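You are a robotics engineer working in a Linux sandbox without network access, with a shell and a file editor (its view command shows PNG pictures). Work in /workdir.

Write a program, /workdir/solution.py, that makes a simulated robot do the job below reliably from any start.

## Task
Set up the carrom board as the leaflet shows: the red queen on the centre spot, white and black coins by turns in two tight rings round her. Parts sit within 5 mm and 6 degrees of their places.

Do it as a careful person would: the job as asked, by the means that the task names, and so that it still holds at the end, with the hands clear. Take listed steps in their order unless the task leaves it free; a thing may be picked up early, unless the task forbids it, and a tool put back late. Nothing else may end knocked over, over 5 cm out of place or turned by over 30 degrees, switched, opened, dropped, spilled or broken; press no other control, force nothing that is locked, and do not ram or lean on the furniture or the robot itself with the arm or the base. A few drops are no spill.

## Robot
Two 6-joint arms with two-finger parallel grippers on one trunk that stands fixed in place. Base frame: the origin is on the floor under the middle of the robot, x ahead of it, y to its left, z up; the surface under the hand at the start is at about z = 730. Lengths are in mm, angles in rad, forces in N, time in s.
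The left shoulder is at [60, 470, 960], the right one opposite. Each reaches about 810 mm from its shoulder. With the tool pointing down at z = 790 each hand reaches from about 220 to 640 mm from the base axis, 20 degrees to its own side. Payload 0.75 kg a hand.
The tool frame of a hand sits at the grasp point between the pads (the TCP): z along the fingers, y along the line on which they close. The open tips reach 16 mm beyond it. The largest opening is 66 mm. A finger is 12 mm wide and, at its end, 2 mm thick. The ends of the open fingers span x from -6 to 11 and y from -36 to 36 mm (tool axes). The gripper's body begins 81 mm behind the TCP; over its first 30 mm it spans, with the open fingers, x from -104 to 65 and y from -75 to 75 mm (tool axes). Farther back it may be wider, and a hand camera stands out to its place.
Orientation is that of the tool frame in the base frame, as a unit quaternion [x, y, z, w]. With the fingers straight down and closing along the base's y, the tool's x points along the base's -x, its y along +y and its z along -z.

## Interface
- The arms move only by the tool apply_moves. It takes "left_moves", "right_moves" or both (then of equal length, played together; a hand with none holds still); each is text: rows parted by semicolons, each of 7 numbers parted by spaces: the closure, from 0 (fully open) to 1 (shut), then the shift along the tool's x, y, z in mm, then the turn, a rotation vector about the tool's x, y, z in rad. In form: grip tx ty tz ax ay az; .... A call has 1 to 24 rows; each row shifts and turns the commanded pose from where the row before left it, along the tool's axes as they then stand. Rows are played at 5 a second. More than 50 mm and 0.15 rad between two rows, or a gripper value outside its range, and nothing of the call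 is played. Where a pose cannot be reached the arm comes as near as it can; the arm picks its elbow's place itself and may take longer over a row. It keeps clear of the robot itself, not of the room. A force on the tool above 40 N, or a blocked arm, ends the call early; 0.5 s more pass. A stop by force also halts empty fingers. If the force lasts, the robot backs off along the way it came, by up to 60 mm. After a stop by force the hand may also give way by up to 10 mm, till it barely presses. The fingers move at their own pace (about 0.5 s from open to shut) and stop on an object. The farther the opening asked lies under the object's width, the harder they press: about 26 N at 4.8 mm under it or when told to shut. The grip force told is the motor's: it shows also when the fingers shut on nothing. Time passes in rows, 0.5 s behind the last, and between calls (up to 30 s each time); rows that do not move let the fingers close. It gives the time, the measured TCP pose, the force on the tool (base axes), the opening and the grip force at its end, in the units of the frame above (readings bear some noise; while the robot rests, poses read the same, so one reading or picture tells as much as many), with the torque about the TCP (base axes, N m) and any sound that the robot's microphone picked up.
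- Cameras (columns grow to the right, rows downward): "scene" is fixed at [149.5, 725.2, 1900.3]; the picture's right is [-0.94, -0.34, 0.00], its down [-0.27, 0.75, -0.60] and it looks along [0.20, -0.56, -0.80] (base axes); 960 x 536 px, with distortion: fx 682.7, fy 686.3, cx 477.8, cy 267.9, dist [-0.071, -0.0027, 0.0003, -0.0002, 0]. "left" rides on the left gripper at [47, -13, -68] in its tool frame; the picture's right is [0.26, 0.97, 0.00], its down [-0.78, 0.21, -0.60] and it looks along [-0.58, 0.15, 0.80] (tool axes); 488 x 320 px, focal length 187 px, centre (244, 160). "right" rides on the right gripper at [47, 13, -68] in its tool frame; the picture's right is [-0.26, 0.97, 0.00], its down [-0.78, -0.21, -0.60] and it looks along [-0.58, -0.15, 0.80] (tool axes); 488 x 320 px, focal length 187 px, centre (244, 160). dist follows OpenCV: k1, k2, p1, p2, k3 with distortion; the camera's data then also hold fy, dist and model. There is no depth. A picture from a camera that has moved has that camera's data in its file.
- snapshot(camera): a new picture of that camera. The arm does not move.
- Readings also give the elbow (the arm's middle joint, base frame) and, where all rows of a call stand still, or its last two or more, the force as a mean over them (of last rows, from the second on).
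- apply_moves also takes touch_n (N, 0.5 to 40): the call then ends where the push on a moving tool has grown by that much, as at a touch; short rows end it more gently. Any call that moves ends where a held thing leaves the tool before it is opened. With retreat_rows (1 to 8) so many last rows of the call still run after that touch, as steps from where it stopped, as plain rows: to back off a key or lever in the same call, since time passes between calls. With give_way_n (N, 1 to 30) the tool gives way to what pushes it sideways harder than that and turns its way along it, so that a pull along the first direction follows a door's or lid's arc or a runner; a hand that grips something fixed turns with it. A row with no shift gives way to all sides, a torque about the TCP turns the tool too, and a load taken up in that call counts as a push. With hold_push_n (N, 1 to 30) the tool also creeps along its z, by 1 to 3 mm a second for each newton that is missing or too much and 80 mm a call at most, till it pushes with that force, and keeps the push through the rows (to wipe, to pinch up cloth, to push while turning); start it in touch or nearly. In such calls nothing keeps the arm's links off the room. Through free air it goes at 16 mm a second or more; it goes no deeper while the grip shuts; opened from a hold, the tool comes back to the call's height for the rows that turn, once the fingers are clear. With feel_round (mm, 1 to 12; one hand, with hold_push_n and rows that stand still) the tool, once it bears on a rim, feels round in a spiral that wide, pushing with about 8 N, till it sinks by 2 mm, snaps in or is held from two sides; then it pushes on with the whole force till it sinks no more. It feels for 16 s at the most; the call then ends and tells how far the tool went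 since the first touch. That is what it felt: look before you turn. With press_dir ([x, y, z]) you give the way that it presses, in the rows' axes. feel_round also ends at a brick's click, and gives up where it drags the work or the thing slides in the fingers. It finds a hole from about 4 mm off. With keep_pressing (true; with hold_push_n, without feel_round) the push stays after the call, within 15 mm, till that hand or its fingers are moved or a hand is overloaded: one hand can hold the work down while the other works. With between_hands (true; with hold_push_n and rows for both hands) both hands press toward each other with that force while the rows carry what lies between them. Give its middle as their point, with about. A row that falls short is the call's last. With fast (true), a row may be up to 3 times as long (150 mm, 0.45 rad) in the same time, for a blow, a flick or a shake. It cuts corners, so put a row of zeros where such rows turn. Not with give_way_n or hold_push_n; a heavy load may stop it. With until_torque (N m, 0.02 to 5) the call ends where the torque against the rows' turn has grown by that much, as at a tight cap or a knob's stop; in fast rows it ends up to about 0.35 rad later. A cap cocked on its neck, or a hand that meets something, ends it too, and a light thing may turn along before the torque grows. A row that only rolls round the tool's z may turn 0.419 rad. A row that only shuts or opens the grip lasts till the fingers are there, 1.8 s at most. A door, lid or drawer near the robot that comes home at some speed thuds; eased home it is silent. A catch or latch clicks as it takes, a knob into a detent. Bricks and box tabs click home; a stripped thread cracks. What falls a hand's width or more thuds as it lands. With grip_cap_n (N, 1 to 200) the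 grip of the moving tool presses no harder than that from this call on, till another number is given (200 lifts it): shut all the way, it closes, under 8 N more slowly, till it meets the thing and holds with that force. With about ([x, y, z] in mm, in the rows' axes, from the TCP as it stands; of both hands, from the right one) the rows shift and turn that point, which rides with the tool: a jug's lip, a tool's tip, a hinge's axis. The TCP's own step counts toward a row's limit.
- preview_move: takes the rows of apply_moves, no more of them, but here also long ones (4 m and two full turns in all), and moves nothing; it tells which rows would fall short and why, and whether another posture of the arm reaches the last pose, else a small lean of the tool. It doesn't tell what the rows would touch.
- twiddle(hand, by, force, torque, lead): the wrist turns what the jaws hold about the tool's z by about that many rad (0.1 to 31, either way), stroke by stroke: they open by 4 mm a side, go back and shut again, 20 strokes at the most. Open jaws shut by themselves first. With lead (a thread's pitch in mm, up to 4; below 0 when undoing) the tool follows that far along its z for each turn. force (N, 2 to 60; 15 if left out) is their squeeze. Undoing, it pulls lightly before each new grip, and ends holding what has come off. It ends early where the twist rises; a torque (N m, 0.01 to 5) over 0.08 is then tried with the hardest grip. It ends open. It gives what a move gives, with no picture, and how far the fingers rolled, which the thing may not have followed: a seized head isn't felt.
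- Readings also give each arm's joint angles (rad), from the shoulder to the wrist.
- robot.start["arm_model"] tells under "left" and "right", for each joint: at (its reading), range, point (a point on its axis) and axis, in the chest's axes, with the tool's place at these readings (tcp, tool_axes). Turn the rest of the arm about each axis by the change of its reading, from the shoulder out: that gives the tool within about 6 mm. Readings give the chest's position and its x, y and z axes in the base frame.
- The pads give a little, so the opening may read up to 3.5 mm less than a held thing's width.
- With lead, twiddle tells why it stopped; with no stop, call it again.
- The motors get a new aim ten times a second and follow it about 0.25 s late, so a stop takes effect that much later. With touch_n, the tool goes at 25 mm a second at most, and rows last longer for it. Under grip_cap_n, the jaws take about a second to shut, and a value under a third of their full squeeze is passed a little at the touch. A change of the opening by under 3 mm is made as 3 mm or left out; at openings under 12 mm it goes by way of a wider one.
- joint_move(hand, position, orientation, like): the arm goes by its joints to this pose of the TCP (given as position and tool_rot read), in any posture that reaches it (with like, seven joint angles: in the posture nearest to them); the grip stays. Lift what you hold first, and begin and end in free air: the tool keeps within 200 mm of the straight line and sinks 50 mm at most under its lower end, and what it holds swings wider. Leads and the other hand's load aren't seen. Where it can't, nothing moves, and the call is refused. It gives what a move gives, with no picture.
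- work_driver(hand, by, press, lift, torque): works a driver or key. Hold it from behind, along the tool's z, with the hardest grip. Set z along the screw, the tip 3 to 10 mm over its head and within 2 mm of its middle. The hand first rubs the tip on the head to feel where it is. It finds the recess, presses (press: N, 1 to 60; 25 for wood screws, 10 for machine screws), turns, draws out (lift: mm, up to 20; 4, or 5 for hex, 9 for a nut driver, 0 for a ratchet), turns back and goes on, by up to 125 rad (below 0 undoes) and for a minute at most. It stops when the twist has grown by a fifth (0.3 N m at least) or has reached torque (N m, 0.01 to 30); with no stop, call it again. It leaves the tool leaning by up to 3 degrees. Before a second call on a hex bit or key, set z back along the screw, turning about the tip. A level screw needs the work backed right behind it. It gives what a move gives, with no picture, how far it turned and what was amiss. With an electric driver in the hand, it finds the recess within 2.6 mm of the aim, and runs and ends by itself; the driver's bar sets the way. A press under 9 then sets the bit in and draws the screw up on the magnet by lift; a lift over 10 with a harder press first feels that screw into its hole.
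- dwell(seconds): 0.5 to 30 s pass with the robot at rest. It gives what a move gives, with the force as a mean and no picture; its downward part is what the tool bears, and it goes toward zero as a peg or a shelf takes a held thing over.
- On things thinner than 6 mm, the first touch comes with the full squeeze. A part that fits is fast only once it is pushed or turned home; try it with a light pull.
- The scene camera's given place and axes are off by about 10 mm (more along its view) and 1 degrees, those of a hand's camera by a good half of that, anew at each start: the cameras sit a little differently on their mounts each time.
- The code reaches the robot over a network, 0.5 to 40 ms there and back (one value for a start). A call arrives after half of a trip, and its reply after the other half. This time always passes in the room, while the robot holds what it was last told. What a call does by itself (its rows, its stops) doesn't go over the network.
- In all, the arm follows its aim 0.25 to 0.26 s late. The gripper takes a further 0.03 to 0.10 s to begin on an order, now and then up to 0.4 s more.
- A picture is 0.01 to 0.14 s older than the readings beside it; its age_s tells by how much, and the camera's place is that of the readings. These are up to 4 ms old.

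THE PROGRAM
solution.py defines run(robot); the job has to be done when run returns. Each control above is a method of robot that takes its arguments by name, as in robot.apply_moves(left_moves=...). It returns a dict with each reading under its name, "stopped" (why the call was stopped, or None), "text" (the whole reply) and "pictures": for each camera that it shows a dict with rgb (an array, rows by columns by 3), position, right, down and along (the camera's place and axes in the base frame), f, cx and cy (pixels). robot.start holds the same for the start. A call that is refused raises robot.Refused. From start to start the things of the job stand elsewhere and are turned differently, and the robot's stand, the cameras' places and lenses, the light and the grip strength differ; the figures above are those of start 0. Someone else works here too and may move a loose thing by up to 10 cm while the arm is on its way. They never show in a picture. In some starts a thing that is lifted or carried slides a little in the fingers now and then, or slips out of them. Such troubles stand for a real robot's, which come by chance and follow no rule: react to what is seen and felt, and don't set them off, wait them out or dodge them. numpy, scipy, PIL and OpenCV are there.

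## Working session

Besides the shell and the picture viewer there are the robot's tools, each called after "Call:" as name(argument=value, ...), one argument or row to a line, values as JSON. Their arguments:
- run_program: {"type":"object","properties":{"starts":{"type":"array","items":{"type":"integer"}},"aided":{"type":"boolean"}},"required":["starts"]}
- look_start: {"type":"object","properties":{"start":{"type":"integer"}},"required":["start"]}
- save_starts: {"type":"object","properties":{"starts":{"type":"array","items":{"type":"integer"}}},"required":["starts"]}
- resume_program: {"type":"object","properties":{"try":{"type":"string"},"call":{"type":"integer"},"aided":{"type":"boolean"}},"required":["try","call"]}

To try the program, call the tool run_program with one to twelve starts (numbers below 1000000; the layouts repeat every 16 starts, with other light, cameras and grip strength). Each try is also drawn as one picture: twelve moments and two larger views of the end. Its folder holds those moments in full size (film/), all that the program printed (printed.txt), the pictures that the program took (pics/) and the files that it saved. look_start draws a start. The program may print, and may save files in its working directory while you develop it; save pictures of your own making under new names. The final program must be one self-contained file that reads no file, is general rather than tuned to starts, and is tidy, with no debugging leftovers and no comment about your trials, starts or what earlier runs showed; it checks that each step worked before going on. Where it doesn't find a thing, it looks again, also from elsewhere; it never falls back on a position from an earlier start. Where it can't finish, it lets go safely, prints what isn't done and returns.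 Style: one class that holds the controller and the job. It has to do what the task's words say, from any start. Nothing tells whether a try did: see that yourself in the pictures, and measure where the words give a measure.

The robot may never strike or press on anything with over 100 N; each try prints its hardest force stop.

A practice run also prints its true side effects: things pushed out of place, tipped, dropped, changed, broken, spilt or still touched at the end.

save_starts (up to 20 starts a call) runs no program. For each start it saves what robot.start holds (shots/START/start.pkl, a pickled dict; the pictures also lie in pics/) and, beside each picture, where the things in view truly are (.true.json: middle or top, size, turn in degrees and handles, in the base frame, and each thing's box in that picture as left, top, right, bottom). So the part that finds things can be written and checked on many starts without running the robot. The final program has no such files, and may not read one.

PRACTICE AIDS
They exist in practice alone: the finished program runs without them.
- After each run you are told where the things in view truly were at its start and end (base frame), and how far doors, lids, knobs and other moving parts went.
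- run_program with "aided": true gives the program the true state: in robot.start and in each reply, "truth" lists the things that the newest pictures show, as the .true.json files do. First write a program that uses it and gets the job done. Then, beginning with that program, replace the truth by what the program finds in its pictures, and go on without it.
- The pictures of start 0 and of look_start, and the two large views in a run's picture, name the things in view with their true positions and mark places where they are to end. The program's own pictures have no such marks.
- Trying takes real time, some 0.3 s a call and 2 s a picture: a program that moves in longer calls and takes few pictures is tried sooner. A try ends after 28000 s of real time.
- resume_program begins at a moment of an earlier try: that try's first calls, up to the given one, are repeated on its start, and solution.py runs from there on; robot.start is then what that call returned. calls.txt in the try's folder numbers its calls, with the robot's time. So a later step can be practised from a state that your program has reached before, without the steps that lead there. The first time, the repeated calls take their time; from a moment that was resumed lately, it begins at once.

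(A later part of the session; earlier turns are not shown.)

```bash
cd /workdir; ls runs/003_start1 runs/003_start1/pics; cut -c1-170 runs/003_start1/printed.txt | head -85; head -5 runs/003_start1/calls.txt
```

```text
runs/003_start1:
calls.txt
film
film.png
log.pkl
pics
printed.txt
solution.py

runs/003_start1/pics:
000_left.json
000_left.png
000_right.json
000_right.png
000_scene.json
000_scene.png
004_right.json
004_right.png
006_right.json
006_right.png
008_right.json
008_right.png
010_right.json
010_right.png
012_right.json
012_right.png
013_scene.json
013_scene.png
067_right.json
067_right.png
070_right.json
070_right.png
072_right.json
072_right.png
074_right.json
074_right.png
079_right.json
079_right.png
080_scene.json
080_scene.png
082_right.json
082_right.png
083_scene.json
083_scene.png
left cmd [300. 400. 950.] err [-1.2  1.2 -2.6] rot [-0.5   0.54 -0.06] F [13.9, -3.7, 0.8] w 66.0 None clk 3.0 wall 1.14 []
clock: 3.0
left_position: [298.8, 401.2, 947.4]
left_tool_rot: [0.15, 0.989, -0.005, -0.004]
left_contact_force: [13.9, -3.7, 0.8]
left_torque: [0.16, 0.32, -0.02]
left_grip_width: 66.0
left_grip_force: 0.0
left_joint angles: [0.272, -0.281, 0.0, 2.253, 0.01, 1.176, -0.033]
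left_elbow: [35.1, 477.0, 1265.0]
right_position: [355.6, -219.7, 1070.3]
right_tool_rot: [-0.001, 1.0, -0.003, -0.005]
right_contact_force: [-0.5, -1.4, -0.8]
right_torque: [0.09, 0.03, 0.02]
right_grip_width: 66.0
right_grip_force: 0.0
right_joint angles: [0.702, 0.103, 0.0, 1.41, 0.003, 1.641, 0.698]
right_elbow: [129.0, -412.0, 1251.9]
left joints allow a turn about the tool's z of: [2.967, -2.967]
chest position: [-0.1, -0.0, 960.1]
chest axes: [[1.0, 0.0, 0.0], [0.0, 1.0, 0.0], [0.0, 0.0, 1.0]]
right cmd [ 518. -112.  900.] err [-4.  -0.7  2.7] rot [-0.32  0.23 -0.23] F [-13.9, -10.2, 0.1] w 66.0 None clk 5.3 wall 0.98 []
snap right wall 0.89 ['stopped', 'text', 'taken', 'truth', 'pictures']
right cmd [ 518. -112.  850.] err [-0.1  1.8  8.3] rot [ 0.35 -0.42 -0.02] F [2.2, 2.5, 5.5] w 66.0 None clk 6.2 wall 0.36 []
snap right wall 0.27 
right cmd [ 518. -112.  800.] err [1.  1.5 8.6] rot [ 0.35 -0.42 -0.02] F [2.3, 2.2, 5.0] w 66.0 None clk 7.2 wall 0.33 []
snap right wall 0.23 
right cmd [ 518. -112.  790.] err [-1.8 -0.3  3.4] rot [ 0.33 -0.44  0.07] F [-16.0, -10.9, 2.6] w 66.0 None clk 8.2 wall 0.36 []
snap right wall 0.31 
right cmd [ 518. -112.  790.] err [ -4.6  -2.3 -18.3] rot [-1.47  1.8   0.33] F [13.8, 11.0, -9.7] w 66.0 None clk 9.3 wall 0.41 []
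snap right wall 0.29 
snap scene wall 0.70 
right cmd [538. -97. 800.] err [-1.9 -0.2  3.2] rot [ 0.24 -0.46 -0.04] F [-14.0, -11.4, 2.8] w 66.0 None clk 10.3 wall 0.39 []
right cmd [538. -97. 800.] err [-1.9  0.7  3.1] rot [ 0.23 -0.08 -0.03] F [-16.3, -11.6, 2.4] w 66.0 None clk 11.1 wall 0.27 []
right cmd [538. -97. 800.] err [-1.7  0.7  3.2] rot [ 0.23 -0.08 -0.03] F [-15.3, -11.7, 2.3] w 66.0 None clk 11.8 wall 0.28 []
right cmd [538. -97. 800.] err [-1.6  0.8  3.2] rot [ 0.26 -0.07 -0.13] F [-12.9, -10.3, 2.8] w 66.0 None clk 12.5 wall 0.30 []
right cmd [539. -97. 800.] err [-1.9  1.3  2.6] rot [ 0.23 -0.08 -0.03] F [-16.7, -12.6, 2.1] w 66.0 None clk 13.2 wall 0.33 []
right cmd [540. -97. 800.] err [-1.8  0.8  2.9] rot [0.3  0.06 0.  ] F [-17.6, -12.5, 2.7] w 66.0 None clk 13.9 wall 0.29 []
right cmd [541. -97. 800.] err [-1.7  1.8  2.5] rot [0.3  0.06 0.  ] F [-16.4, -12.3, 2.6] w 66.0 None clk 14.7 wall 0.30 []
right cmd [542. -97. 800.] err [-1.6  1.   2.8] rot [ 0.34 -0.05 -0.  ] F [-18.0, -12.2, 2.5] w 66.0 None clk 15.4 wall 0.60 []
right cmd [543. -97. 800.] err [-1.6  0.8  2.4] rot [ 0.34 -0.05 -0.  ] F [-17.7, -12.6, 2.9] w 66.0 None clk 16.1 wall 0.27 []
right cmd [544. -97. 800.] err [-1.8  0.5  2.7] rot [ 0.34 -0.05 -0.  ] F [-16.3, -12.3, 3.5] w 66.0 None clk 16.9 wall 0.24 []
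right cmd [543. -97. 800.] err [-0.7  0.5  2.8] rot [0.3  0.06 0.  ] F [-16.0, -12.7, 2.3] w 66.0 None clk 17.6 wall 0.26 []
right cmd [542. -97. 800.] err [0.3 0.6 2.8] rot [0.3  0.06 0.  ] F [0.2, 0.6, 3.2] w 66.0 None clk 18.3 wall 0.33 []
right cmd [541. -97. 800.] err [0.8 0.2 2.2] rot [0.27 0.17 0.01] F [6.6, 4.3, 3.1] w 66.0 None clk 19.0 wall 0.35 []
right cmd [540. -97. 800.] err [ 1.3 -0.2  1.4] rot [ 0.12  0.26 -0.04] F [7.6, 6.0, 3.4] w 66.0 None clk 19.8 wall 0.29 []
right cmd [539. -97. 800.] err [ 2.  -0.3  0.6] rot [ 0.12  0.26 -0.04] F [8.0, 5.3, 2.6] w 66.0 None clk 20.5 wall 0.75 []
right cmd [538. -97. 800.] err [ 1.1 -1.2 -2.1] rot [ 0.1   0.37 -0.14] F [9.1, 6.6, 1.6] w 66.0 None clk 21.2 wall 0.26 []
right cmd [537. -97. 800.] err [ 0.5 -1.  -3.4] rot [-0.08  0.57 -0.18] F [9.6, 6.1, 0.4] w 66.0 None clk 21.9 wall 0.27 []
right cmd [536. -97. 800.] err [ 1.1 -0.9 -3.9] rot [-0.08  0.57 -0.18] F [10.2, 7.0, 0.3] w 66.0 None clk 22.7 wall 0.26 []
right cmd [536. -96. 800.] err [ 0.1 -1.4 -4.7] rot [-0.08  0.57 -0.18] F [5.8, 4.8, -0.2] w 66.0 None clk 23.4 wall 0.25 []
right cmd [536. -95. 800.] err [-0.3 -2.1 -4.7] rot [-0.08  0.57 -0.18] F [0.4, -0.2, -0.6] w 66.0 None clk 24.1 wall 0.27 []
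right cmd [536. -94. 800.] err [-0.3 -2.9 -4.6] rot [-0.1   0.54 -0.04] F [-7.8, -6.7, 0.1] w 66.0 None clk 24.8 wall 0.26 []
right cmd [536. -93. 800.] err [ 0.3 -2.3 -2.7] rot [ 0.04  0.47 -0.02] F [-13.4, -11.0, 0.9] w 66.0 None clk 25.6 wall 0.69 []
right cmd [536. -92. 800.] err [ 0.7 -1.6 -1.2] rot [ 0.12  0.26 -0.04] F [-12.6, -11.5, 0.8] w 66.0 None clk 26.3 wall 0.25 []
right cmd [536. -91. 800.] err [ 0.5 -2.1 -1.1] rot [ 0.12  0.26 -0.04] F [-13.2, -11.0, 1.3] w 66.0 None clk 27.0 wall 0.27 []
right cmd [536. -92. 800.] err [ 0.4 -0.9 -1. ] rot [ 0.12  0.26 -0.04] F [-8.4, -7.5, 1.2] w 66.0 None clk 27.7 wall 0.25 []
right cmd [536. -93. 800.] err [ 0.5  0.2 -1. ] rot [ 0.12  0.26 -0.04] F [-5.0, -3.4, 2.2] w 66.0 None clk 28.5 wall 0.31 []
right cmd [536. -94. 800.] err [ 0.5  1.2 -1. ] rot [ 0.12  0.26 -0.04] F [0.2, 0.6, 1.2] w 66.0 None clk 29.2 wall 0.29 []
right cmd [536. -95. 800.] err [-0.4  1.3 -2.6] rot [ 0.08  0.36 -0.03] F [7.8, 6.8, 1.1] w 66.0 None clk 29.9 wall 0.32 []
right cmd [536. -96. 800.] err [-0.6  1.8 -3.3] rot [-0.05  0.32  0.05] F [5.5, 4.8, 0.5] w 66.0 None clk 30.6 wall 0.68 []
right cmd [536. -97. 800.] err [-0.1  1.4 -3.9] rot [-0.09  0.43  0.06] F [7.3, 7.7, 0.6] w 66.0 None clk 31.4 wall 0.28 []
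right cmd [536. -98. 800.] err [-1.4  1.7 -5.8] rot [-0.27  0.6   0.05] F [10.1, 8.2, -1.0] w 66.0 None clk 32.1 wall 0.26 []
right cmd [536. -99. 800.] err [-2.   0.3 -8.3] rot [-0.45  0.8   0.01] F [10.7, 9.6, -1.7] w 66.0 None clk 32.8 wall 0.28 []
right cmd [536. -99. 801.] err [-2.   0.2 -9.3] rot [-0.45  0.8   0.01] F [5.3, 4.3, -1.9] w 66.0 None clk 33.5 wall 0.26 []
right cmd [536. -99. 802.] err [ -2.    0.1 -10.3] rot [-0.45  0.8   0.01] F [4.8, 4.5, -3.1] w 66.0 None clk 34.3 wall 0.29 []
right cmd [536. -99. 803.] err [ -2.    0.1 -11.2] rot [-0.45  0.8   0.01] F [4.4, 4.0, -3.5] w 66.0 None clk 35.0 wall 0.29 []
right cmd [536. -99. 804.] err [ -2.    0.  -12.2] rot [-0.45  0.8   0.01] F [8.9, 7.6, -5.4] w 66.0 None clk 35.7 wall 0.76 []
right cmd [536. -99. 805.] err [ -2.4  -0.5 -13.2] rot [-0.49  0.9   0.02] F [3.4, 2.6, -4.8] w 66.0 None clk 36.5 wall 0.33 []
right cmd [536. -99. 806.] err [ -2.9  -0.9 -14.4] rot [-0.65  0.97  0.11] F [1.2, 1.8, -5.1] w 66.0 None clk 37.2 wall 0.34 []
right cmd [536. -99. 805.] err [ -3.   -1.  -13.4] rot [-0.69  1.07  0.11] F [7.1, 6.1, -4.3] w 66.0 None clk 37.9 wall 0.30 []
right cmd [536. -99. 804.] err [ -3.   -1.  -12.3] rot [-0.69  1.07  0.11] F [7.4, 7.0, -2.9] w 66.0 None clk 38.6 wall 0.26 []
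right cmd [536. -99. 803.] err [ -2.7  -0.8 -11.1] rot [-0.62  0.86  0.1 ] F [7.5, 5.7, -2.3] w 66.0 None clk 39.4 wall 0.27 []
right cmd [536. -99. 802.] err [ -2.7  -0.8 -10. ] rot [-0.62  0.86  0.1 ] F [7.6, 5.8, -2.2] w 66.0 None clk 40.1 wall 0.27 []
right cmd [536. -99. 801.] err [-2.  -0.6 -8.8] rot [-0.48  0.79  0.11] F [6.9, 5.9, -1.0] w 66.0 None clk 40.8 wall 0.72 []
right cmd [536. -99. 800.] err [-1.7 -0.4 -7.6] rot [-0.43  0.66  0.14] F [8.6, 7.5, -1.3] w 66.0 None clk 41.5 wall 0.33 []
right cmd [536. -99. 799.] err [-1.6 -0.4 -6.6] rot [-0.43  0.66  0.14] F [5.8, 5.3, -0.4] w 66.0 None clk 42.3 wall 0.32 []
right cmd [536. -99. 798.] err [-1.5 -0.3 -5.4] rot [-0.37  0.56  0.03] F [4.2, 3.6, -1.0] w 66.0 None clk 43.0 wall 0.32 []
right cmd [536. -99. 798.] err [-1.5 -0.3 -5.3] rot [-0.37  0.56  0.03] F [-2.9, -1.3, -0.6] w 46.0 None clk 44.3 wall 0.50 []
snap right wall 0.37 
right cmd [536. -99. 798.] err [-1.5 -0.3 -5.4] rot [-0.36  0.6  -0.11] F [5.5, 4.6, -1.4] w 30.0 None clk 45.7 wall 0.50 []
snap right wall 0.62 
right cmd [536. -99. 798.] err [-1.5 -0.3 -5.3] rot [-0.27  0.62  0.02] F [-2.5, -1.8, 0.3] w 13.0 None clk 47.0 wall 0.46 []
snap right wall 0.44 
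right cmd [536. -99. 798.] err [-1.5 -0.4 -5.3] rot [-0.27  0.62  0.02] F [4.9, 3.9, -1.1] w 0.0 None clk 48.4 wall 0.43 []
1 3.0 s apply_moves
2 5.3 s apply_moves
3 5.3 s snapshot
4 6.2 s apply_moves
5 6.3 s snapshot
```

```bash
cd /workdir; python3 -c "
import pickle, numpy as np, cv2
L=pickle.load(open('runs/003_start1/log.pkl','rb'))
ims=[]
for tag,cam,r,last,cmd in L:
    if cam=='right':
        im=r['pictures'][cam]['rgb'].copy(); cv2.putText(im,tag,(5,20),0,0.6,(0,255,255),2); ims.append(im)
ims.append(ims[0]*0)
cv2.imwrite('tmp/a.png',np.vstack([np.hstack(ims[i*3:i*3+3]) for i in range(4)])[:,:,::-1])
sc=[r['pictures'][cam]['rgb'][30:400,250:750] for tag,cam,r,last,cmd in L if cam=='scene']
cv2.imwrite('tmp/b.png',np.hstack(sc)[:,:,::-1])
"
```

```text
(no output)
```

View /workdir/tmp/a.png

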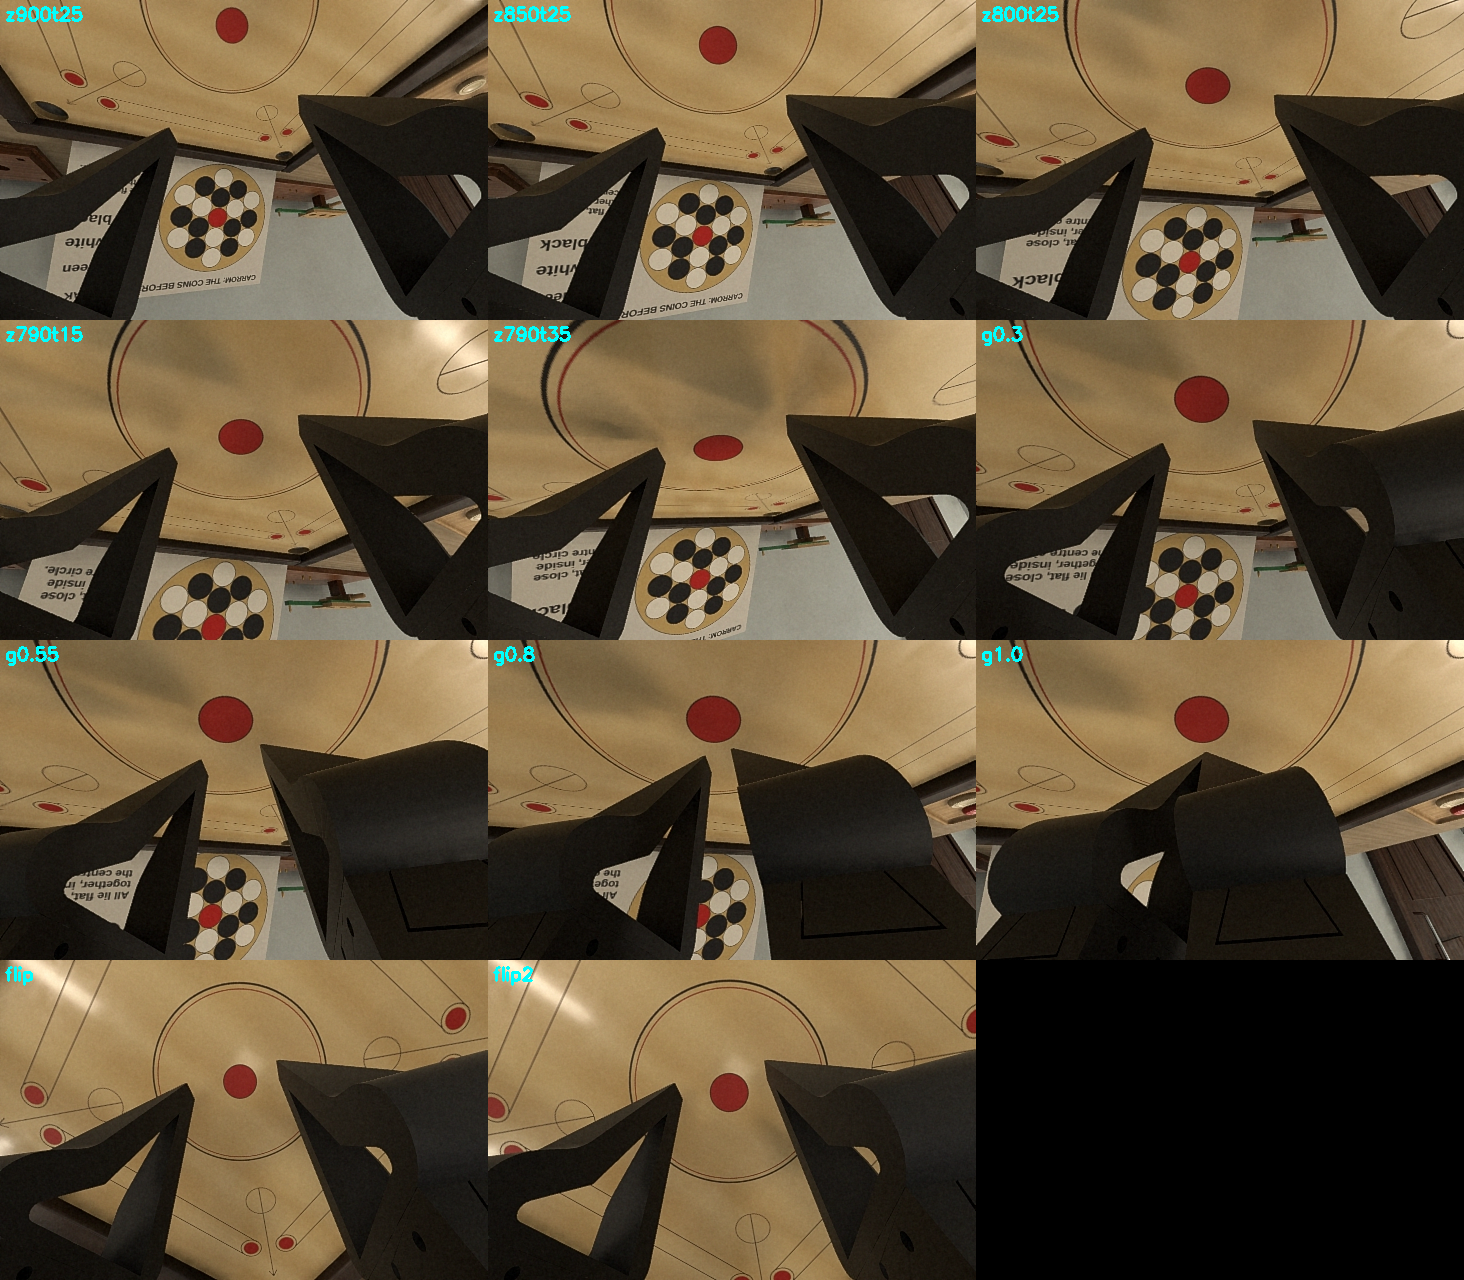

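View /workdir/tmp/b.png

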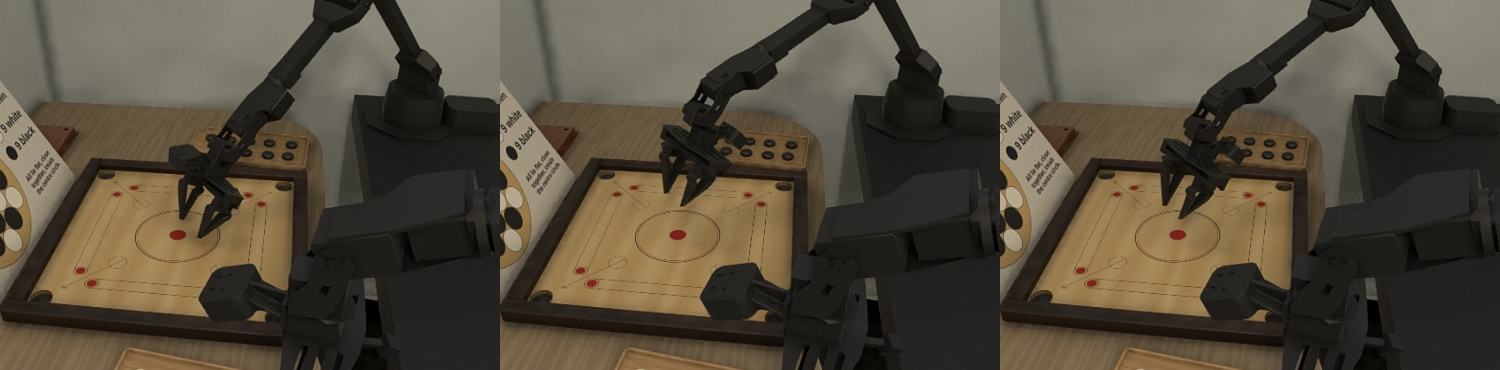

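```bash
cd /workdir; mkdir -p dev; cat > dev/common.py <<'EOF'
import pickle, json, numpy as np, cv2
from scipy.spatial.transform import Rotation as Rot
from scipy.optimize import least_squares
np.set_printoptions(precision=2,suppress=True,linewidth=180)
def load(s):
    d=pickle.load(open(f'/workdir/shots/{s}/start.pkl','rb'))
    th={}
    for c in ['scene','left','right']:
        for t in json.load(open(f'/workdir/shots/{s}/pics/000_{c}.true.json'))['things']:
            th[(t['name'],tuple(t['centre']))]=t
    return d,list(th.values())
def camR(p):
    M=np.array([p['right'],p['down'],p['along']],float)
    u,s,vt=np.linalg.svd(M); return u@vt
def proj(p,R,t,X):
    Y=(np.asarray(X,float)-t)@R.T
    x=Y[...,0]/Y[...,2];y=Y[...,1]/Y[...,2]
    if 'dist' in p:
        k1,k2,p1,p2,k3=p['dist'];r2=x*x+y*y;g=1+k1*r2+k2*r2*r2+k3*r2**3
        x,y=x*g+2*p1*x*y+p2*(r2+2*x*x),y*g+p1*(r2+2*y*y)+2*p2*x*y
    return np.stack([p['f']*x+p['cx'],p.get('fy',p['f'])*y+p['cy']],-1)
def rectify(p,R,t,c,z,half,res):
    g=np.arange(-half,half+1e-6,res)
    X=np.stack(list(np.meshgrid(c[0]-g,c[1]-g,indexing='ij'))+[np.full((len(g),len(g)),z)],-1)
    uv=proj(p,R,t,X).astype(np.float32)
    return cv2.remap(p['rgb'],uv[...,0],uv[...,1],cv2.INTER_CUBIC)
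EOF
cat > dev/t1.py <<'EOF'
from common import *
for s in [1,6,8,9,10,13]:
    d,th=load(s);p=d['pictures']['scene'];R=camR(p);t=np.array(p['position'])
    im=p['rgb'].astype(float)
    red=(im[...,0]-np.maximum(im[...,1],im[...,2]))/(im.sum(-1)+30)
    b=[x for x in th if x['name']=='carrom board'][0]
    c=np.array(b['centre'])
    n,lab,st,cen=cv2.connectedComponentsWithStats((red>0.2).astype(np.uint8))
    P=[];U=[]
    for i in range(1,n):
        if st[i,4]<12: continue
        K=np.array([[p['f'],0,p['cx']],[0,p['fy'],p['cy']],[0,0,1]])
        xy=cv2.undistortPoints(cen[i][None,None],K,p['dist'])[0,0]
        ray=R.T@np.r_[xy,1];X=t+ray*(742-t[2])/ray[2]
        if np.abs(X-c)[:2].max()<215: P.append(X[:2]-c[:2]);U.append((st[i,4],cen[i]))
    P=np.array(P);c0=P[np.argmin(np.linalg.norm(P,axis=1))]
    print(s,c0,(P-c0).round(1).tolist())
    if s==6: cv2.imwrite('/workdir/tmp/a.png',rectify(p,R,t,c[:2]+c0,742,270,0.5)[...,::-1])
EOF
cd dev; python3 t1.py
```

```text
1 [ 0.7  11.89] [[124.0, -152.7], [154.2, -124.8], [-122.4, -152.1], [-152.3, -121.8], [0.0, 0.0], [153.7, 122.1], [123.8, 151.8], [-153.7, 123.4], [-123.8, 152.9]]
6 [-5.9  -7.67] [[154.7, -122.3], [124.9, -152.1], [152.6, 125.4], [122.8, 155.0], [0.0, 0.0], [-122.3, -154.1], [-152.6, -124.9], [-124.7, 153.2], [-154.3, 123.1]]
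8 [-1.55  9.98] [[122.4, -151.6], [152.6, -123.0], [-124.4, -153.2], [-154.0, -122.5], [0.0, 0.0], [154.0, 122.8], [123.9, 152.5], [-152.7, 122.9], [-123.0, 152.6]]
9 [27.93 10.73] [[126.5, -153.8], [156.5, -124.3], [-122.7, -151.7], [-153.0, -122.1], [0.0, 0.0], [154.4, 122.7], [123.9, 152.1], [-155.4, 123.5], [-125.5, 153.2]]
10 [1.64 0.86] [[126.9, -150.8], [156.4, -120.6], [-152.2, -127.5], [0.0, 0.0], [151.1, 127.1], [120.4, 156.4], [-156.2, 120.5], [-126.7, 151.0]]
13 [-7.62 12.54] [[121.1, -148.3], [150.7, -118.2], [-122.3, -152.2], [-151.4, -123.7], [0.0, 0.0], [151.3, 122.0], [121.9, 151.3], [-151.8, 118.5], [-122.0, 148.2]]
```

View /workdir/tmp/a.png

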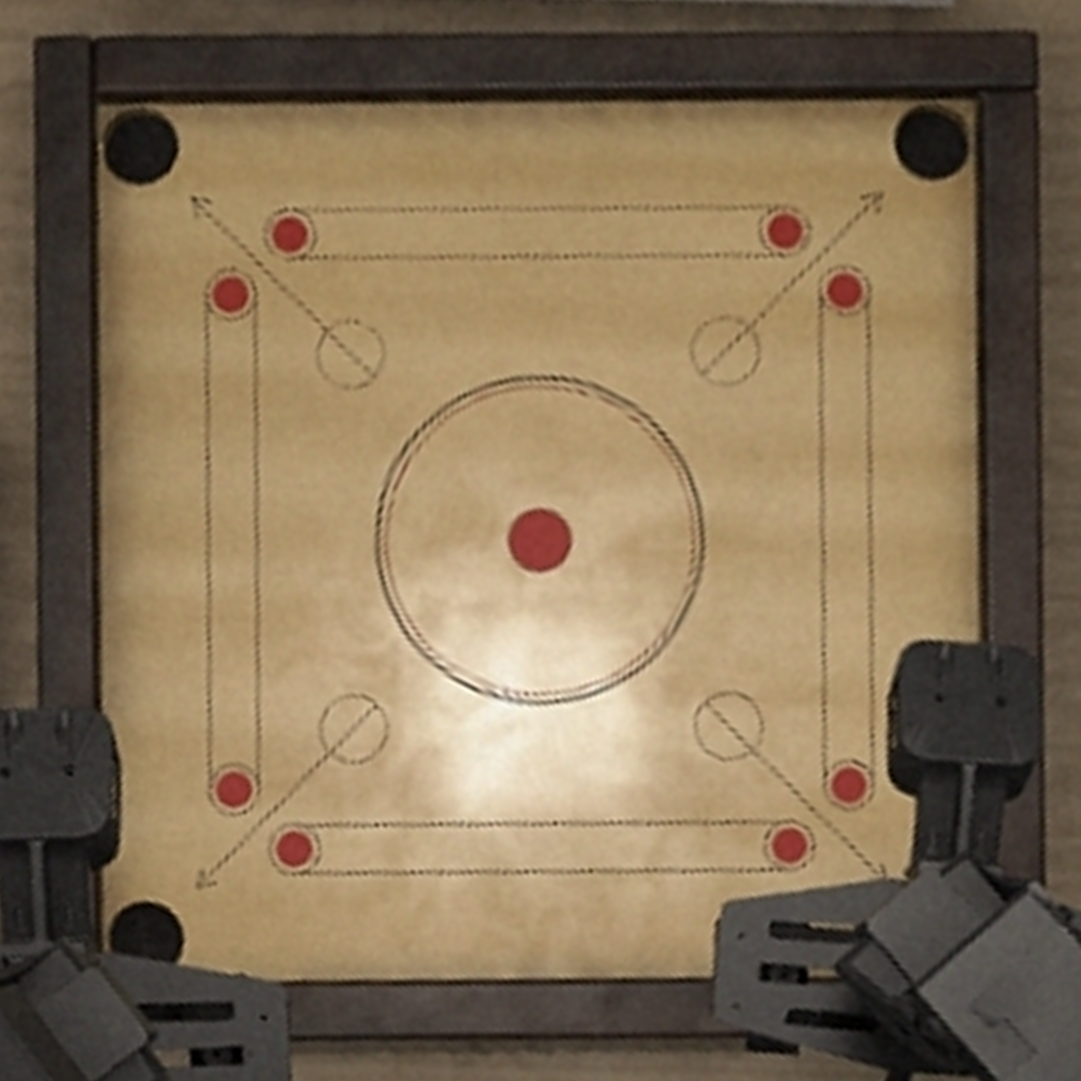

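```bash
cd /workdir/dev; cat > t2.py <<'EOF'
from common import *
from scipy.ndimage import map_coordinates
L=pickle.load(open('../runs/003_start1/log.pkl','rb'))
D=np.array([[0,0]]+[[a*154,b*124] for a in(1,-1) for b in (1,-1)]+[[a*124,b*154] for a in(1,-1) for b in (1,-1)],float)
c=np.array([538,-97.,742])
tag,cam,r,last,cmd=[l for l in L if l[0]=='flip'][0]
p=r['pictures'][cam];R=camR(p);t=np.array(p['position'])
im=p['rgb'].astype(float)
red=(im[...,0]-np.maximum(im[...,1],im[...,2]))/(im.sum(-1)+30)
n,lab,st,cen=cv2.connectedComponentsWithStats((red>0.22).astype(np.uint8))
X=np.c_[D,np.zeros(9)]+c
uv=proj(p,R,t,X);pairs=[]
for i in range(1,n):
    if st[i,4]>60:
        j=np.argmin(np.linalg.norm(uv-cen[i],axis=1));print(cen[i],uv[j],st[i,4]);pairs.append((j,cen[i]))
def f(x): return np.concatenate([proj(p,R@Rot.from_rotvec(x[:3]).as_matrix(),t+x[3:],X[j])-u for j,u in pairs])
s=least_squares(f,np.zeros(6));print(np.degrees(s.x[:3]),s.x[3:],s.fun)
R=R@Rot.from_rotvec(s.x[:3]).as_matrix();t=t+s.x[3:]
a=rectify(p,R,t,c,742,200,0.4)
cv2.imwrite('../tmp/a.png',a[...,::-1])
rr=np.arange(0,90,0.1)
for ang in range(-60,150,30):
    u=np.array([np.cos(np.radians(ang)),np.sin(np.radians(ang)),0])
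    q=proj(p,R,t,c+rr[:,None]*u)
    g=map_coordinates(im[...,1],q[:,::-1].T,order=3)
    k=rr>79.5;k2=(rr>75)&(rr<79.5);k3=(rr>10)&(rr<20)
    print(ang,rr[k][np.argmin(g[k])].round(1),rr[k2][np.argmin(g[k2])].round(1),rr[k3][np.argmax(np.gradient(g)[k3])].round(1))
# leaflet
d,th=load(2);im=d['pictures']['scene']['rgb']
src=np.float32([[173,146],[315,68],[373,171],[252,272]])
out=[]
for s,src in [(2,[[173,146],[315,68],[373,171],[252,272]]),(9,[[184,161],[308,79],[376,186],[287,289]]),(1,[[108,201],[238,95],[327,209],[248,337]])]:
    d,th=load(s);im=d['pictures']['scene']['rgb']
    H=cv2.getPerspectiveTransform(np.float32(src),np.float32([[0,0],[500,0],[500,400],[0,400]]))
    out.append(cv2.warpPerspective(im,H,(500,400),flags=cv2.INTER_CUBIC))
cv2.imwrite('../tmp/b.png',np.hstack(out)[...,::-1])
EOF
python3 t2.py
```

```text
[455.37  58.19] [461.51  65.45] 341
[239.56 121.18] [244.4  129.52] 877
[ 33.89 134.55] [ 48.97 143.17] 263
[ 52.32 175.84] [ 65.36 182.36] 211
[285.66 282.74] [291.02 290.28] 136
[250.76 287.78] [255.89 294.57] 131
[ 1.96  0.11 -0.45] [-4.22 -2.04 -1.95] [-0.01  0.01 -0.04  0.03 -0.08 -0.04  0.09 -0.02  0.03  0.06  0.04 -0.04]
-60 83.2 77.2 16.2
-30 81.3 77.1 15.9
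0 81.3 76.9 15.9
30 81.2 76.8 16.0
60 81.2 76.8 15.8
90 81.3 76.9 15.9
120 81.3 77.0 16.1
```

View /workdir/tmp/b.png

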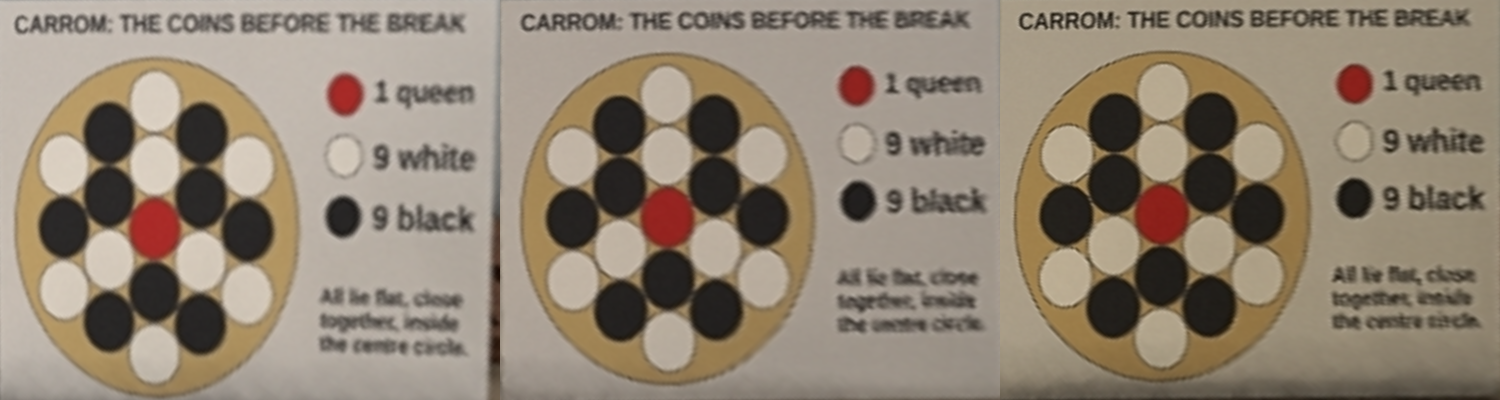

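```bash
cd /workdir/dev; cat > base.py <<'EOF'
import numpy as np, pickle, time, cv2
from scipy.spatial.transform import Rotation as Rot
np.set_printoptions(precision=2,suppress=True,linewidth=180)
IDX=[0,1,3,4,5,6]
SH={'left':np.array([60.,470,960]),'right':np.array([60.,-470,960])}
def orient(az,tilt,roll=0.):
    return (Rot.from_euler('z',az)*Rot.from_euler('y',np.pi-tilt)*Rot.from_euler('z',roll)).as_matrix()
def pose(p,R):
    T=np.eye(4);T[:3,:3]=R;T[:3,3]=p;return T
def rv(R): return Rot.from_matrix(R).as_rotvec()
def fk(m,q,jac=False):
    T=np.eye(4);ax=[];pt=[]
    for k,j in enumerate(IDX):
        a=np.array(m['axis'][j]);a=a/np.linalg.norm(a);p=np.array(m['point'][j])+[0,0,960]
        ax.append(T[:3,:3]@a);pt.append(T[:3,:3]@p+T[:3,3])
        R=cv2.Rodrigues(a*(q[k]-m['at'][j]))[0]
        T=T@pose(p-R@p,R)
    u,s,vt=np.linalg.svd(np.array(m['tool_axes']).T)
    T=T@pose(np.array(m['tcp'])+[0,0,960],u@vt)
    if not jac: return T
    ax=np.array(ax)
    return T,np.r_[np.cross(ax,T[:3,3]-np.array(pt)).T,ax.T]
def ik(m,T,q):
    q=np.array(q,float)
    for i in range(100):
        F,J=fk(m,q,True)
        e=np.r_[T[:3,3]-F[:3,3],200*rv(T[:3,:3]@F[:3,:3].T)];J[3:]*=200
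        if np.abs(e).max()<1e-3: break
        d=np.linalg.solve(J.T@J+4*np.eye(6),J.T@e);q+=d*min(1,0.3/np.abs(d).max())
    return q
class C:
    def __init__(s,robot):
        s.r=robot; s.last=robot.start; s.log=[]; s.m=robot.start['arm_model']
        s.cmd={h:s.meas(h) for h in SH}
        s.grip={h:0. for h in SH}
        s.verbose=False
    def meas(s,h):
        return pose(s.last[h+'_position'],Rot.from_quat(s.last[h+'_tool_rot']).as_matrix())
    def q(s,h): return np.array(s.last[h+'_joint angles'])[IDX]
    def jm(s,h,T,q=None):
        kw={}
        if q is not None: kw['like']=[float(x) for x in np.insert(q,2,0)]
        s.last=s.r.joint_move(hand=h,position=T[:3,3].tolist(),orientation=Rot.from_matrix(T[:3,:3]).as_quat().tolist(),**kw)
        s.cmd[h]=T.copy()
    def go(s,h,T,width=None,step=30,rest=0,**kw):
        p0,R0=s.cmd[h][:3,3],s.cmd[h][:3,:3];p,R=T[:3,3],T[:3,:3]
        if width is not None: s.grip[h]=1-width/66
        w=rv(R0.T@R)
        n=int(max(1,np.ceil(np.linalg.norm(p-p0)/step),np.ceil(np.linalg.norm(w)/0.14)))
        rows=[];Rc=R0
        for i in range(n):
            d=Rc.T@(p-p0)/n
            rows.append('%.4f %.3f %.3f %.3f %.6f %.6f %.6f'%(s.grip[h],*d,*(w/n)))
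            Rc=Rc@Rot.from_rotvec(w/n).as_matrix()
        rows+=['%.4f 0 0 0 0 0 0'%s.grip[h]]*rest
        for k in range(0,len(rows),24):
            s.last=s.r.apply_moves(**{h+'_moves':';'.join(rows[k:k+24])},**kw)
        s.cmd[h]=T.copy()
        M=s.meas(h)
        if s.verbose or s.last['stopped']: print(h,'cmd',p.round(1),'meas',M[:3,3],'rot',np.degrees(rv(M[:3,:3]@R.T)).round(2),'F',s.last[h+'_contact_force'],'w',s.last[h+'_grip_width'],s.last[h+'_grip_force'],s.last['stopped'],'clk',s.last['clock'])
    def snap(s,cam,tag='',**kw):
        r=s.r.snapshot(camera=cam)
        last={k:v for k,v in s.last.items() if k not in('pictures','truth')}
        s.log.append(dict(tag=tag,cam=cam,pic=r['pictures'][cam],truth=r.get('truth'),last=last,cmd=dict(s.cmd),**kw))
        return r
    def save(s):
        pickle.dump((s.m,s.log),open('log.pkl','wb'))
EOF
cat > e2.py <<'EOF'
def run(robot):
    c=C(robot);h='right';m=c.m[h]
    b=np.array([t for t in robot.start['truth'] if t['name']=='carrom board'][0]['centre'],float)
    c.go('left',pose([250.,500,950],orient(0.2,0)))
    az=np.arctan2(b[1]+470,b[0]-60)
    T=pose([b[0],b[1],860],orient(az+0.35,np.radians(28),np.pi))
    q0=ik(m,T,[az,0.8,1.2,0,0.6,2.7]);print(q0)
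    t=time.time();c.jm(h,T,q0);print(time.time()-t,c.last['text'])
    c.snap(h,'jm',qc=q0)
    T[2,3]=805;q0=ik(m,T,q0)
    c.go(h,T,width=40);c.snap(h,'start',qc=q0)
    for j,(st,n) in enumerate([(0.0015,6),(0.005,13),(0.004,8),(0.005,6),(0.005,6),(0.005,6)]):
        q=q0.copy()
        sg=-1 if j==1 else 1
        for d in [sg]*n+[-sg]*(2*n if j!=1 else n+2)+[sg]*(n if j!=1 else 2):
            q[j]+=d*st
            c.go(h,fk(m,q));c.snap(h,f'j{j}',qc=q.copy())
    c.snap('scene')
    c.save()
EOF
cat base.py e2.py > ../solution.py
```

```text
(no output)
```

Call:
run_program(
  starts=[1],
  aided=true,
)

```text
start 1: the program ran to its end; ended at 128 s after 322 calls; force stops 0; side effects: none; picture: runs/004_start1/film.png
truly, at the start (base frame, mm): carrom board middle [538.0, -97.0, 744.0], turned -90.0 degrees; red queen middle [538.0, 304.0, 740.0], turned -8.0 degrees; white carrom coin middle [330.0, 268.0, 740.0], turned -8.0 degrees; white carrom coin middle [381.0, 265.0, 740.0], turned -8.0 degrees; white carrom coin middle [433.0, 257.0, 740.0], turned -8.0 degrees; white carrom coin middle [480.0, 253.0, 740.0], turned -8.0 degrees; white carrom coin middle [533.0, 243.0, 740.0], turned -8.0 degrees; white carrom coin middle [339.0, 328.0, 740.0], turned -8.0 degrees; white carrom coin middle [391.0, 322.0, 740.0], turned -8.0 degrees; white carrom coin middle [438.0, 314.0, 740.0], turned -8.0 degrees; white carrom coin middle [490.0, 310.0, 740.0], turned -8.0 degrees; black carrom coin middle [326.0, -494.0, 740.0], turned -5.0 degrees; black carrom coin middle [380.0, -496.0, 740.0], turned -5.0 degrees; black carrom coin middle [430.0, -499.0, 740.0], turned -5.0 degrees; black carrom coin middle [478.0, -501.0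, 740.0], turned -5.0 degrees; black carrom coin middle [528.0, -507.0, 740.0], turned -5.0 degrees
truly, at the end (base frame, mm): carrom board middle [538.0, -97.0, 744.0], turned -90.0 degrees; red queen middle [538.0, 304.0, 740.0], turned -8.0 degrees; white carrom coin middle [330.0, 268.0, 740.0], turned -8.0 degrees; white carrom coin middle [381.0, 265.0, 740.0], turned -8.0 degrees; white carrom coin middle [433.0, 257.0, 740.0], turned -8.0 degrees; white carrom coin middle [480.0, 253.0, 740.0], turned -8.0 degrees; white carrom coin middle [533.0, 243.0, 740.0], turned -8.0 degrees; white carrom coin middle [339.0, 328.0, 740.0], turned -8.0 degrees; white carrom coin middle [391.0, 322.0, 740.0], turned -8.0 degrees; white carrom coin middle [438.0, 314.0, 740.0], turned -8.0 degrees; white carrom coin middle [490.0, 310.0, 740.0], turned -8.0 degrees; black carrom coin middle [326.0, -494.0, 740.0], turned -5.0 degrees; black carrom coin middle [380.0, -496.0, 740.0], turned -5.0 degrees; black carrom coin middle [430.0, -499.0, 740.0], turned -5.0 degrees; black carrom coin middle [478.0, -501.0, 740.0], turned -5.0 degrees; black carrom coin middle [528.0, -507.0, 740.0], turned -5.0 degrees
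[0.6  0.71 1.24 0.28 0.75 2.57]
0.7299201488494873 clock: 5.7
left_position: [250.4, 500.3, 950.1]
left_tool_rot: [-0.098, 0.995, -0.01, -0.003]
left_contact_force: [6.0, -0.3, 1.1]
left_torque: [-0.05, 0.1, -0.01]
left_grip_width: 66.0
left_grip_force: 0.0
left_joint angles: [-0.178, -0.487, 0.0, 2.409, 0.021, 1.227, 0.009]
left_elbow: [-26.1, 454.0, 1252.8]
right_position: [532.3, -99.5, 851.2]
right_tool_rot: [0.848, 0.477, 0.2, -0.114]
right_contact_force: [-15.4, -10.2, 2.2]
right_torque: [-0.28, 0.22, 0.16]
right_grip_width: 66.0
right_grip_force: 0.0
right_joint angles: [0.602, 0.716, 0.0, 1.258, 0.276, 0.759, 2.557]
right_elbow: [259.0, -333.1, 1146.9]
chest position: [-0.1, -0.0, 960.1]
chest axes: [[1.0, 0.0, 0.0], [0.0, 1.0, 0.0], [0.0, 0.0, 1.0]]
```

```bash
cd /workdir/dev; cat > loc.py <<'EOF'
from common import *
from scipy.ndimage import map_coordinates
def pose(p,R):
    T=np.eye(4);T[:3,:3]=R;T[:3,3]=p;return T
def rv(R): return cv2.Rodrigues(np.ascontiguousarray(R))[0].ravel()
def campose(p): return pose(p['position'],camR(p).T)
def prj(p,T,X): return proj(p,T[:3,:3].T,T[:3,3],X)
def marks():
    P=[];D=[];K=[];G=[]
    def arc(c,r,kind,n,g):
        a=(np.arange(n)+.5)*2*np.pi/n;u=np.c_[np.cos(a),np.sin(a)]
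        P.append(c+r*u);D.append(np.c_[-u[:,1],u[:,0]]);K.append(np.full(n,kind));G.append(np.full(n,g))
    def seg(a,b,n,g):
        a=np.array(a,float);b=np.array(b,float);t=((np.arange(n)+.5)/n)[:,None]
        P.append(a+t*(b-a));D.append(np.tile((b-a)/np.linalg.norm(b-a),(n,1)));K.append(np.zeros(n,int));G.append(np.full(n,g))
    arc(np.zeros(2),81.25,0,180,0);arc(np.zeros(2),76.9,1,120,1);arc(np.zeros(2),16,2,40,2)
    for k in range(4):
        R=np.linalg.matrix_power(np.array([[0,-1],[1,0]]),k)
        seg(R@[142,-108],R@[142,108],44,3);seg(R@[166,-108],R@[166,108],44,4)
        seg(R@[110,110],R@[162,162],16,5);arc(R@[93.5,93.5],17,0,24,6)
        for s in(1,-1): arc(R@[154,124*s],8.5,2,14,7)
    P=np.vstack(P);D=np.vstack(D)
    return np.c_[P,np.zeros(len(P))],np.c_[D,np.zeros(len(P))],np.concatenate(K),np.concatenate(G)
MP,MD,MK,MG=marks()
def maps(p):
    im=cv2.GaussianBlur(p['rgb'].astype(np.float32),(0,0),0.7)+4
    cl=cv2.morphologyEx(im,cv2.MORPH_CLOSE,np.ones((7,7),np.uint8))
    d=1-im/cl
    wood=(cl[...,0]>55)&(cl[...,1]>0.6*cl[...,0])
    wood=cv2.erode(wood.astype(np.uint8),np.ones((3,3),np.uint8))
    red=(im[...,0]-im[...,1])/(im[...,0]+im[...,1])
    return [d[...,0]*wood,np.maximum(d[...,1]-d[...,0],0)*wood*1.5,red,im]
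def samp(a,uv):
    return cv2.remap(a,uv[...,0].astype(np.float32),uv[...,1].astype(np.float32),cv2.INTER_LINEAR)
def match(p,M,T,W):
    h,w=p['rgb'].shape[:2]
    uv=prj(p,T,MP);z=(MP-T[:3,3])@T[:3,2]
    ok=(z>20)&(uv[:,0]>3)&(uv[:,0]<w-4)&(uv[:,1]>3)&(uv[:,1]<h-4)
    i=np.flatnonzero(ok);uv=uv[i]
    t=prj(p,T,MP[i]+0.5*MD[i])-uv;t/=np.linalg.norm(t,axis=1)[:,None]
    n=np.c_[t[:,1],-t[:,0]]
    out=prj(p,T,MP[i]+0.5*np.c_[MD[i,1],-MD[i,0],0*i])-uv
    n*=np.sign((n*out).sum(1))[:,None]
    s=np.arange(-W-1,W+1.01,0.5)
    q=uv[:,None]+s[None,:,None]*n[:,None]
    f=lambda a,q:sum(samp(a,q+k*t[:,None]) for k in(-1,0,1))/3
    edge=f(M[2],q-n[:,None])-f(M[2],q+n[:,None])
    edge*=(f(M[2],q-2.5*n[:,None])>0.33)&(f(M[3][...,1],q+3*n[:,None])>45)
    v=np.choose(MK[i][:,None],[f(M[0],q),f(M[1],q),edge])
    k=np.argmax((v*np.exp(-.5*(s/(W*1.2))**2))[:,1:-1],1)+1;r=np.arange(len(i))
    for _ in range(2):
        k=np.clip(k+(v[r,k+1]>v[r,k])*1-(v[r,k-1]>v[r,k])*1,1,len(s)-2)
    a,b,c=v[r,k-1],v[r,k],v[r,k+1]
    good=(b>=a)&(b>=c)&(b>0.07)
    d=s[k]+0.25*(a-c)/np.minimum(a-2*b+c,-1e-6)
    return i[good],(uv+d[:,None]*n)[good],n[good],len(i)
def move(T,x):
    return pose(T[:3,3]+x[3:],cv2.Rodrigues(x[:3])[0]@T[:3,:3])
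def locate(p,T0,sr=0.05,st=8,Ws=(12,8,5,3,2,2),T=None):
    M=maps(p);x=np.zeros(6)
    if T is not None: x=np.r_[rv(T[:3,:3]@T0[:3,:3].T),T[:3,3]-T0[:3,3]]
    sig=np.r_[[sr]*3,[st]*3]
    for W in Ws:
        i,u,n,tot=match(p,M,move(T0,x),W)
        f=lambda x:((prj(p,move(T0,x),MP[i])-u)*n).sum(1)
        for it in range(4):
            e=f(x);J=np.stack([(f(x+d)-e)/d.max() for d in np.diag([1e-4]*3+[1e-2]*3)],1)
            sc=max(0.35,W/4/(1+it*.5))
            w=1/(1+(e/sc)**2)**2/(2*sc)**2
            H=J.T@(w[:,None]*J)+np.diag(1/sig**2)
            x=x-np.linalg.solve(H,J.T@(w*e)+x/sig**2)
    e=f(x)
    return move(T0,x),dict(x=x,i=i,u=u,n=n,e=e,H=H,inl=int((np.abs(e)<0.7).sum()),tot=tot)
def draw(p,T,info,k=2):
    im=cv2.resize(p['rgb'],None,fx=k,fy=k,interpolation=cv2.INTER_CUBIC)
    for u,e in zip(info['u'],info['e']):
        cv2.circle(im,tuple(((u+.5)*k-.5).round().astype(int)),1,(0,255,0) if abs(e)<0.7 else (0,0,255),-1)
    return im
EOF
cat > t3.py <<'EOF'
from loc import *
import base,time
m,L=pickle.load(open('../runs/004_start1/log.pkl','rb'));m=m['right']
B=pose([538,-97,742],np.eye(3));Bi=np.linalg.inv(B)
E=np.eye(4);rows=[];ims=[];res={}
for k,l in enumerate(L):
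    if l['cam']!='right':continue
    p=l['pic'];T0=Bi@campose(p);t=time.time()
    T,info=locate(p,T0,T=T0@E);E=np.linalg.inv(T0)@T
    q=np.array(l['last']['right_joint angles'])[base.IDX]
    rows.append(dict(tag=l['tag'],qc=l['qc'],q=q,T=B@T,T0=B@T0,last=l['last']))
    if k in(0,1,60): print(k,np.degrees(info['x'][:3]),info['x'][3:],info['inl'],info['tot'],np.median(np.abs(info['e'])),time.time()-t,np.sqrt(np.diag(np.linalg.inv(info['H'])))*[57,57,57,1,1,1])
    if k<2: ims.append(draw(p,T,info))
    for g in range(8):
        res.setdefault(g,[]).extend(info['e'][(MG[info['i']]==g)&(np.abs(info['e'])<1.5)])
print({g:(len(v),np.round(np.median(v),2),np.round(np.std(v),2)) for g,v in res.items()})
pickle.dump(rows,open('../tmp/rows.pkl','wb'))
cv2.imwrite('../tmp/a.png',np.hstack(ims)[...,::-1])
EOF
python3 t3.py; python3 -c "import matplotlib; print(matplotlib.__version__)"
```

```text
0 [-2.25  0.32  0.54] [-2.97 -2.06 -4.14] 587 786 0.10470768241579392 0.051941633224487305 [0.05 0.05 0.03 0.22 0.23 0.06]
1 [-2.07  0.37  0.78] [-3.89 -1.86 -3.98] 383 628 0.09081787754824473 0.03947877883911133 [0.04 0.06 0.04 0.21 0.17 0.07]
60 [-2.13  0.36  0.95] [-4.01 -1.2  -4.09] 254 482 0.09245085084581248 0.03611111640930176 [0.07 0.06 0.06 0.2  0.23 0.07]
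{0: (17195, np.float64(0.0), np.float64(0.1)), 1: (12061, np.float64(-0.08), np.float64(0.17)), 2: (6233, np.float64(0.64), np.float64(0.25)), 3: (7109, np.float64(0.29), np.float64(0.31)), 4: (3479, np.float64(-0.0), np.float64(0.1)), 5: (1568, np.float64(-0.04), np.float64(0.17)), 6: (7693, np.float64(0.54), np.float64(0.39)), 7: (1997, np.float64(0.03), np.float64(0.19))}Traceback (most recent call last):
  File "<string>", line 1, in <module>
    import matplotlib; print(matplotlib.__version__)
    ^^^^^^^^^^^^^^^^^
ModuleNotFoundError: No module named 'matplotlib'
```

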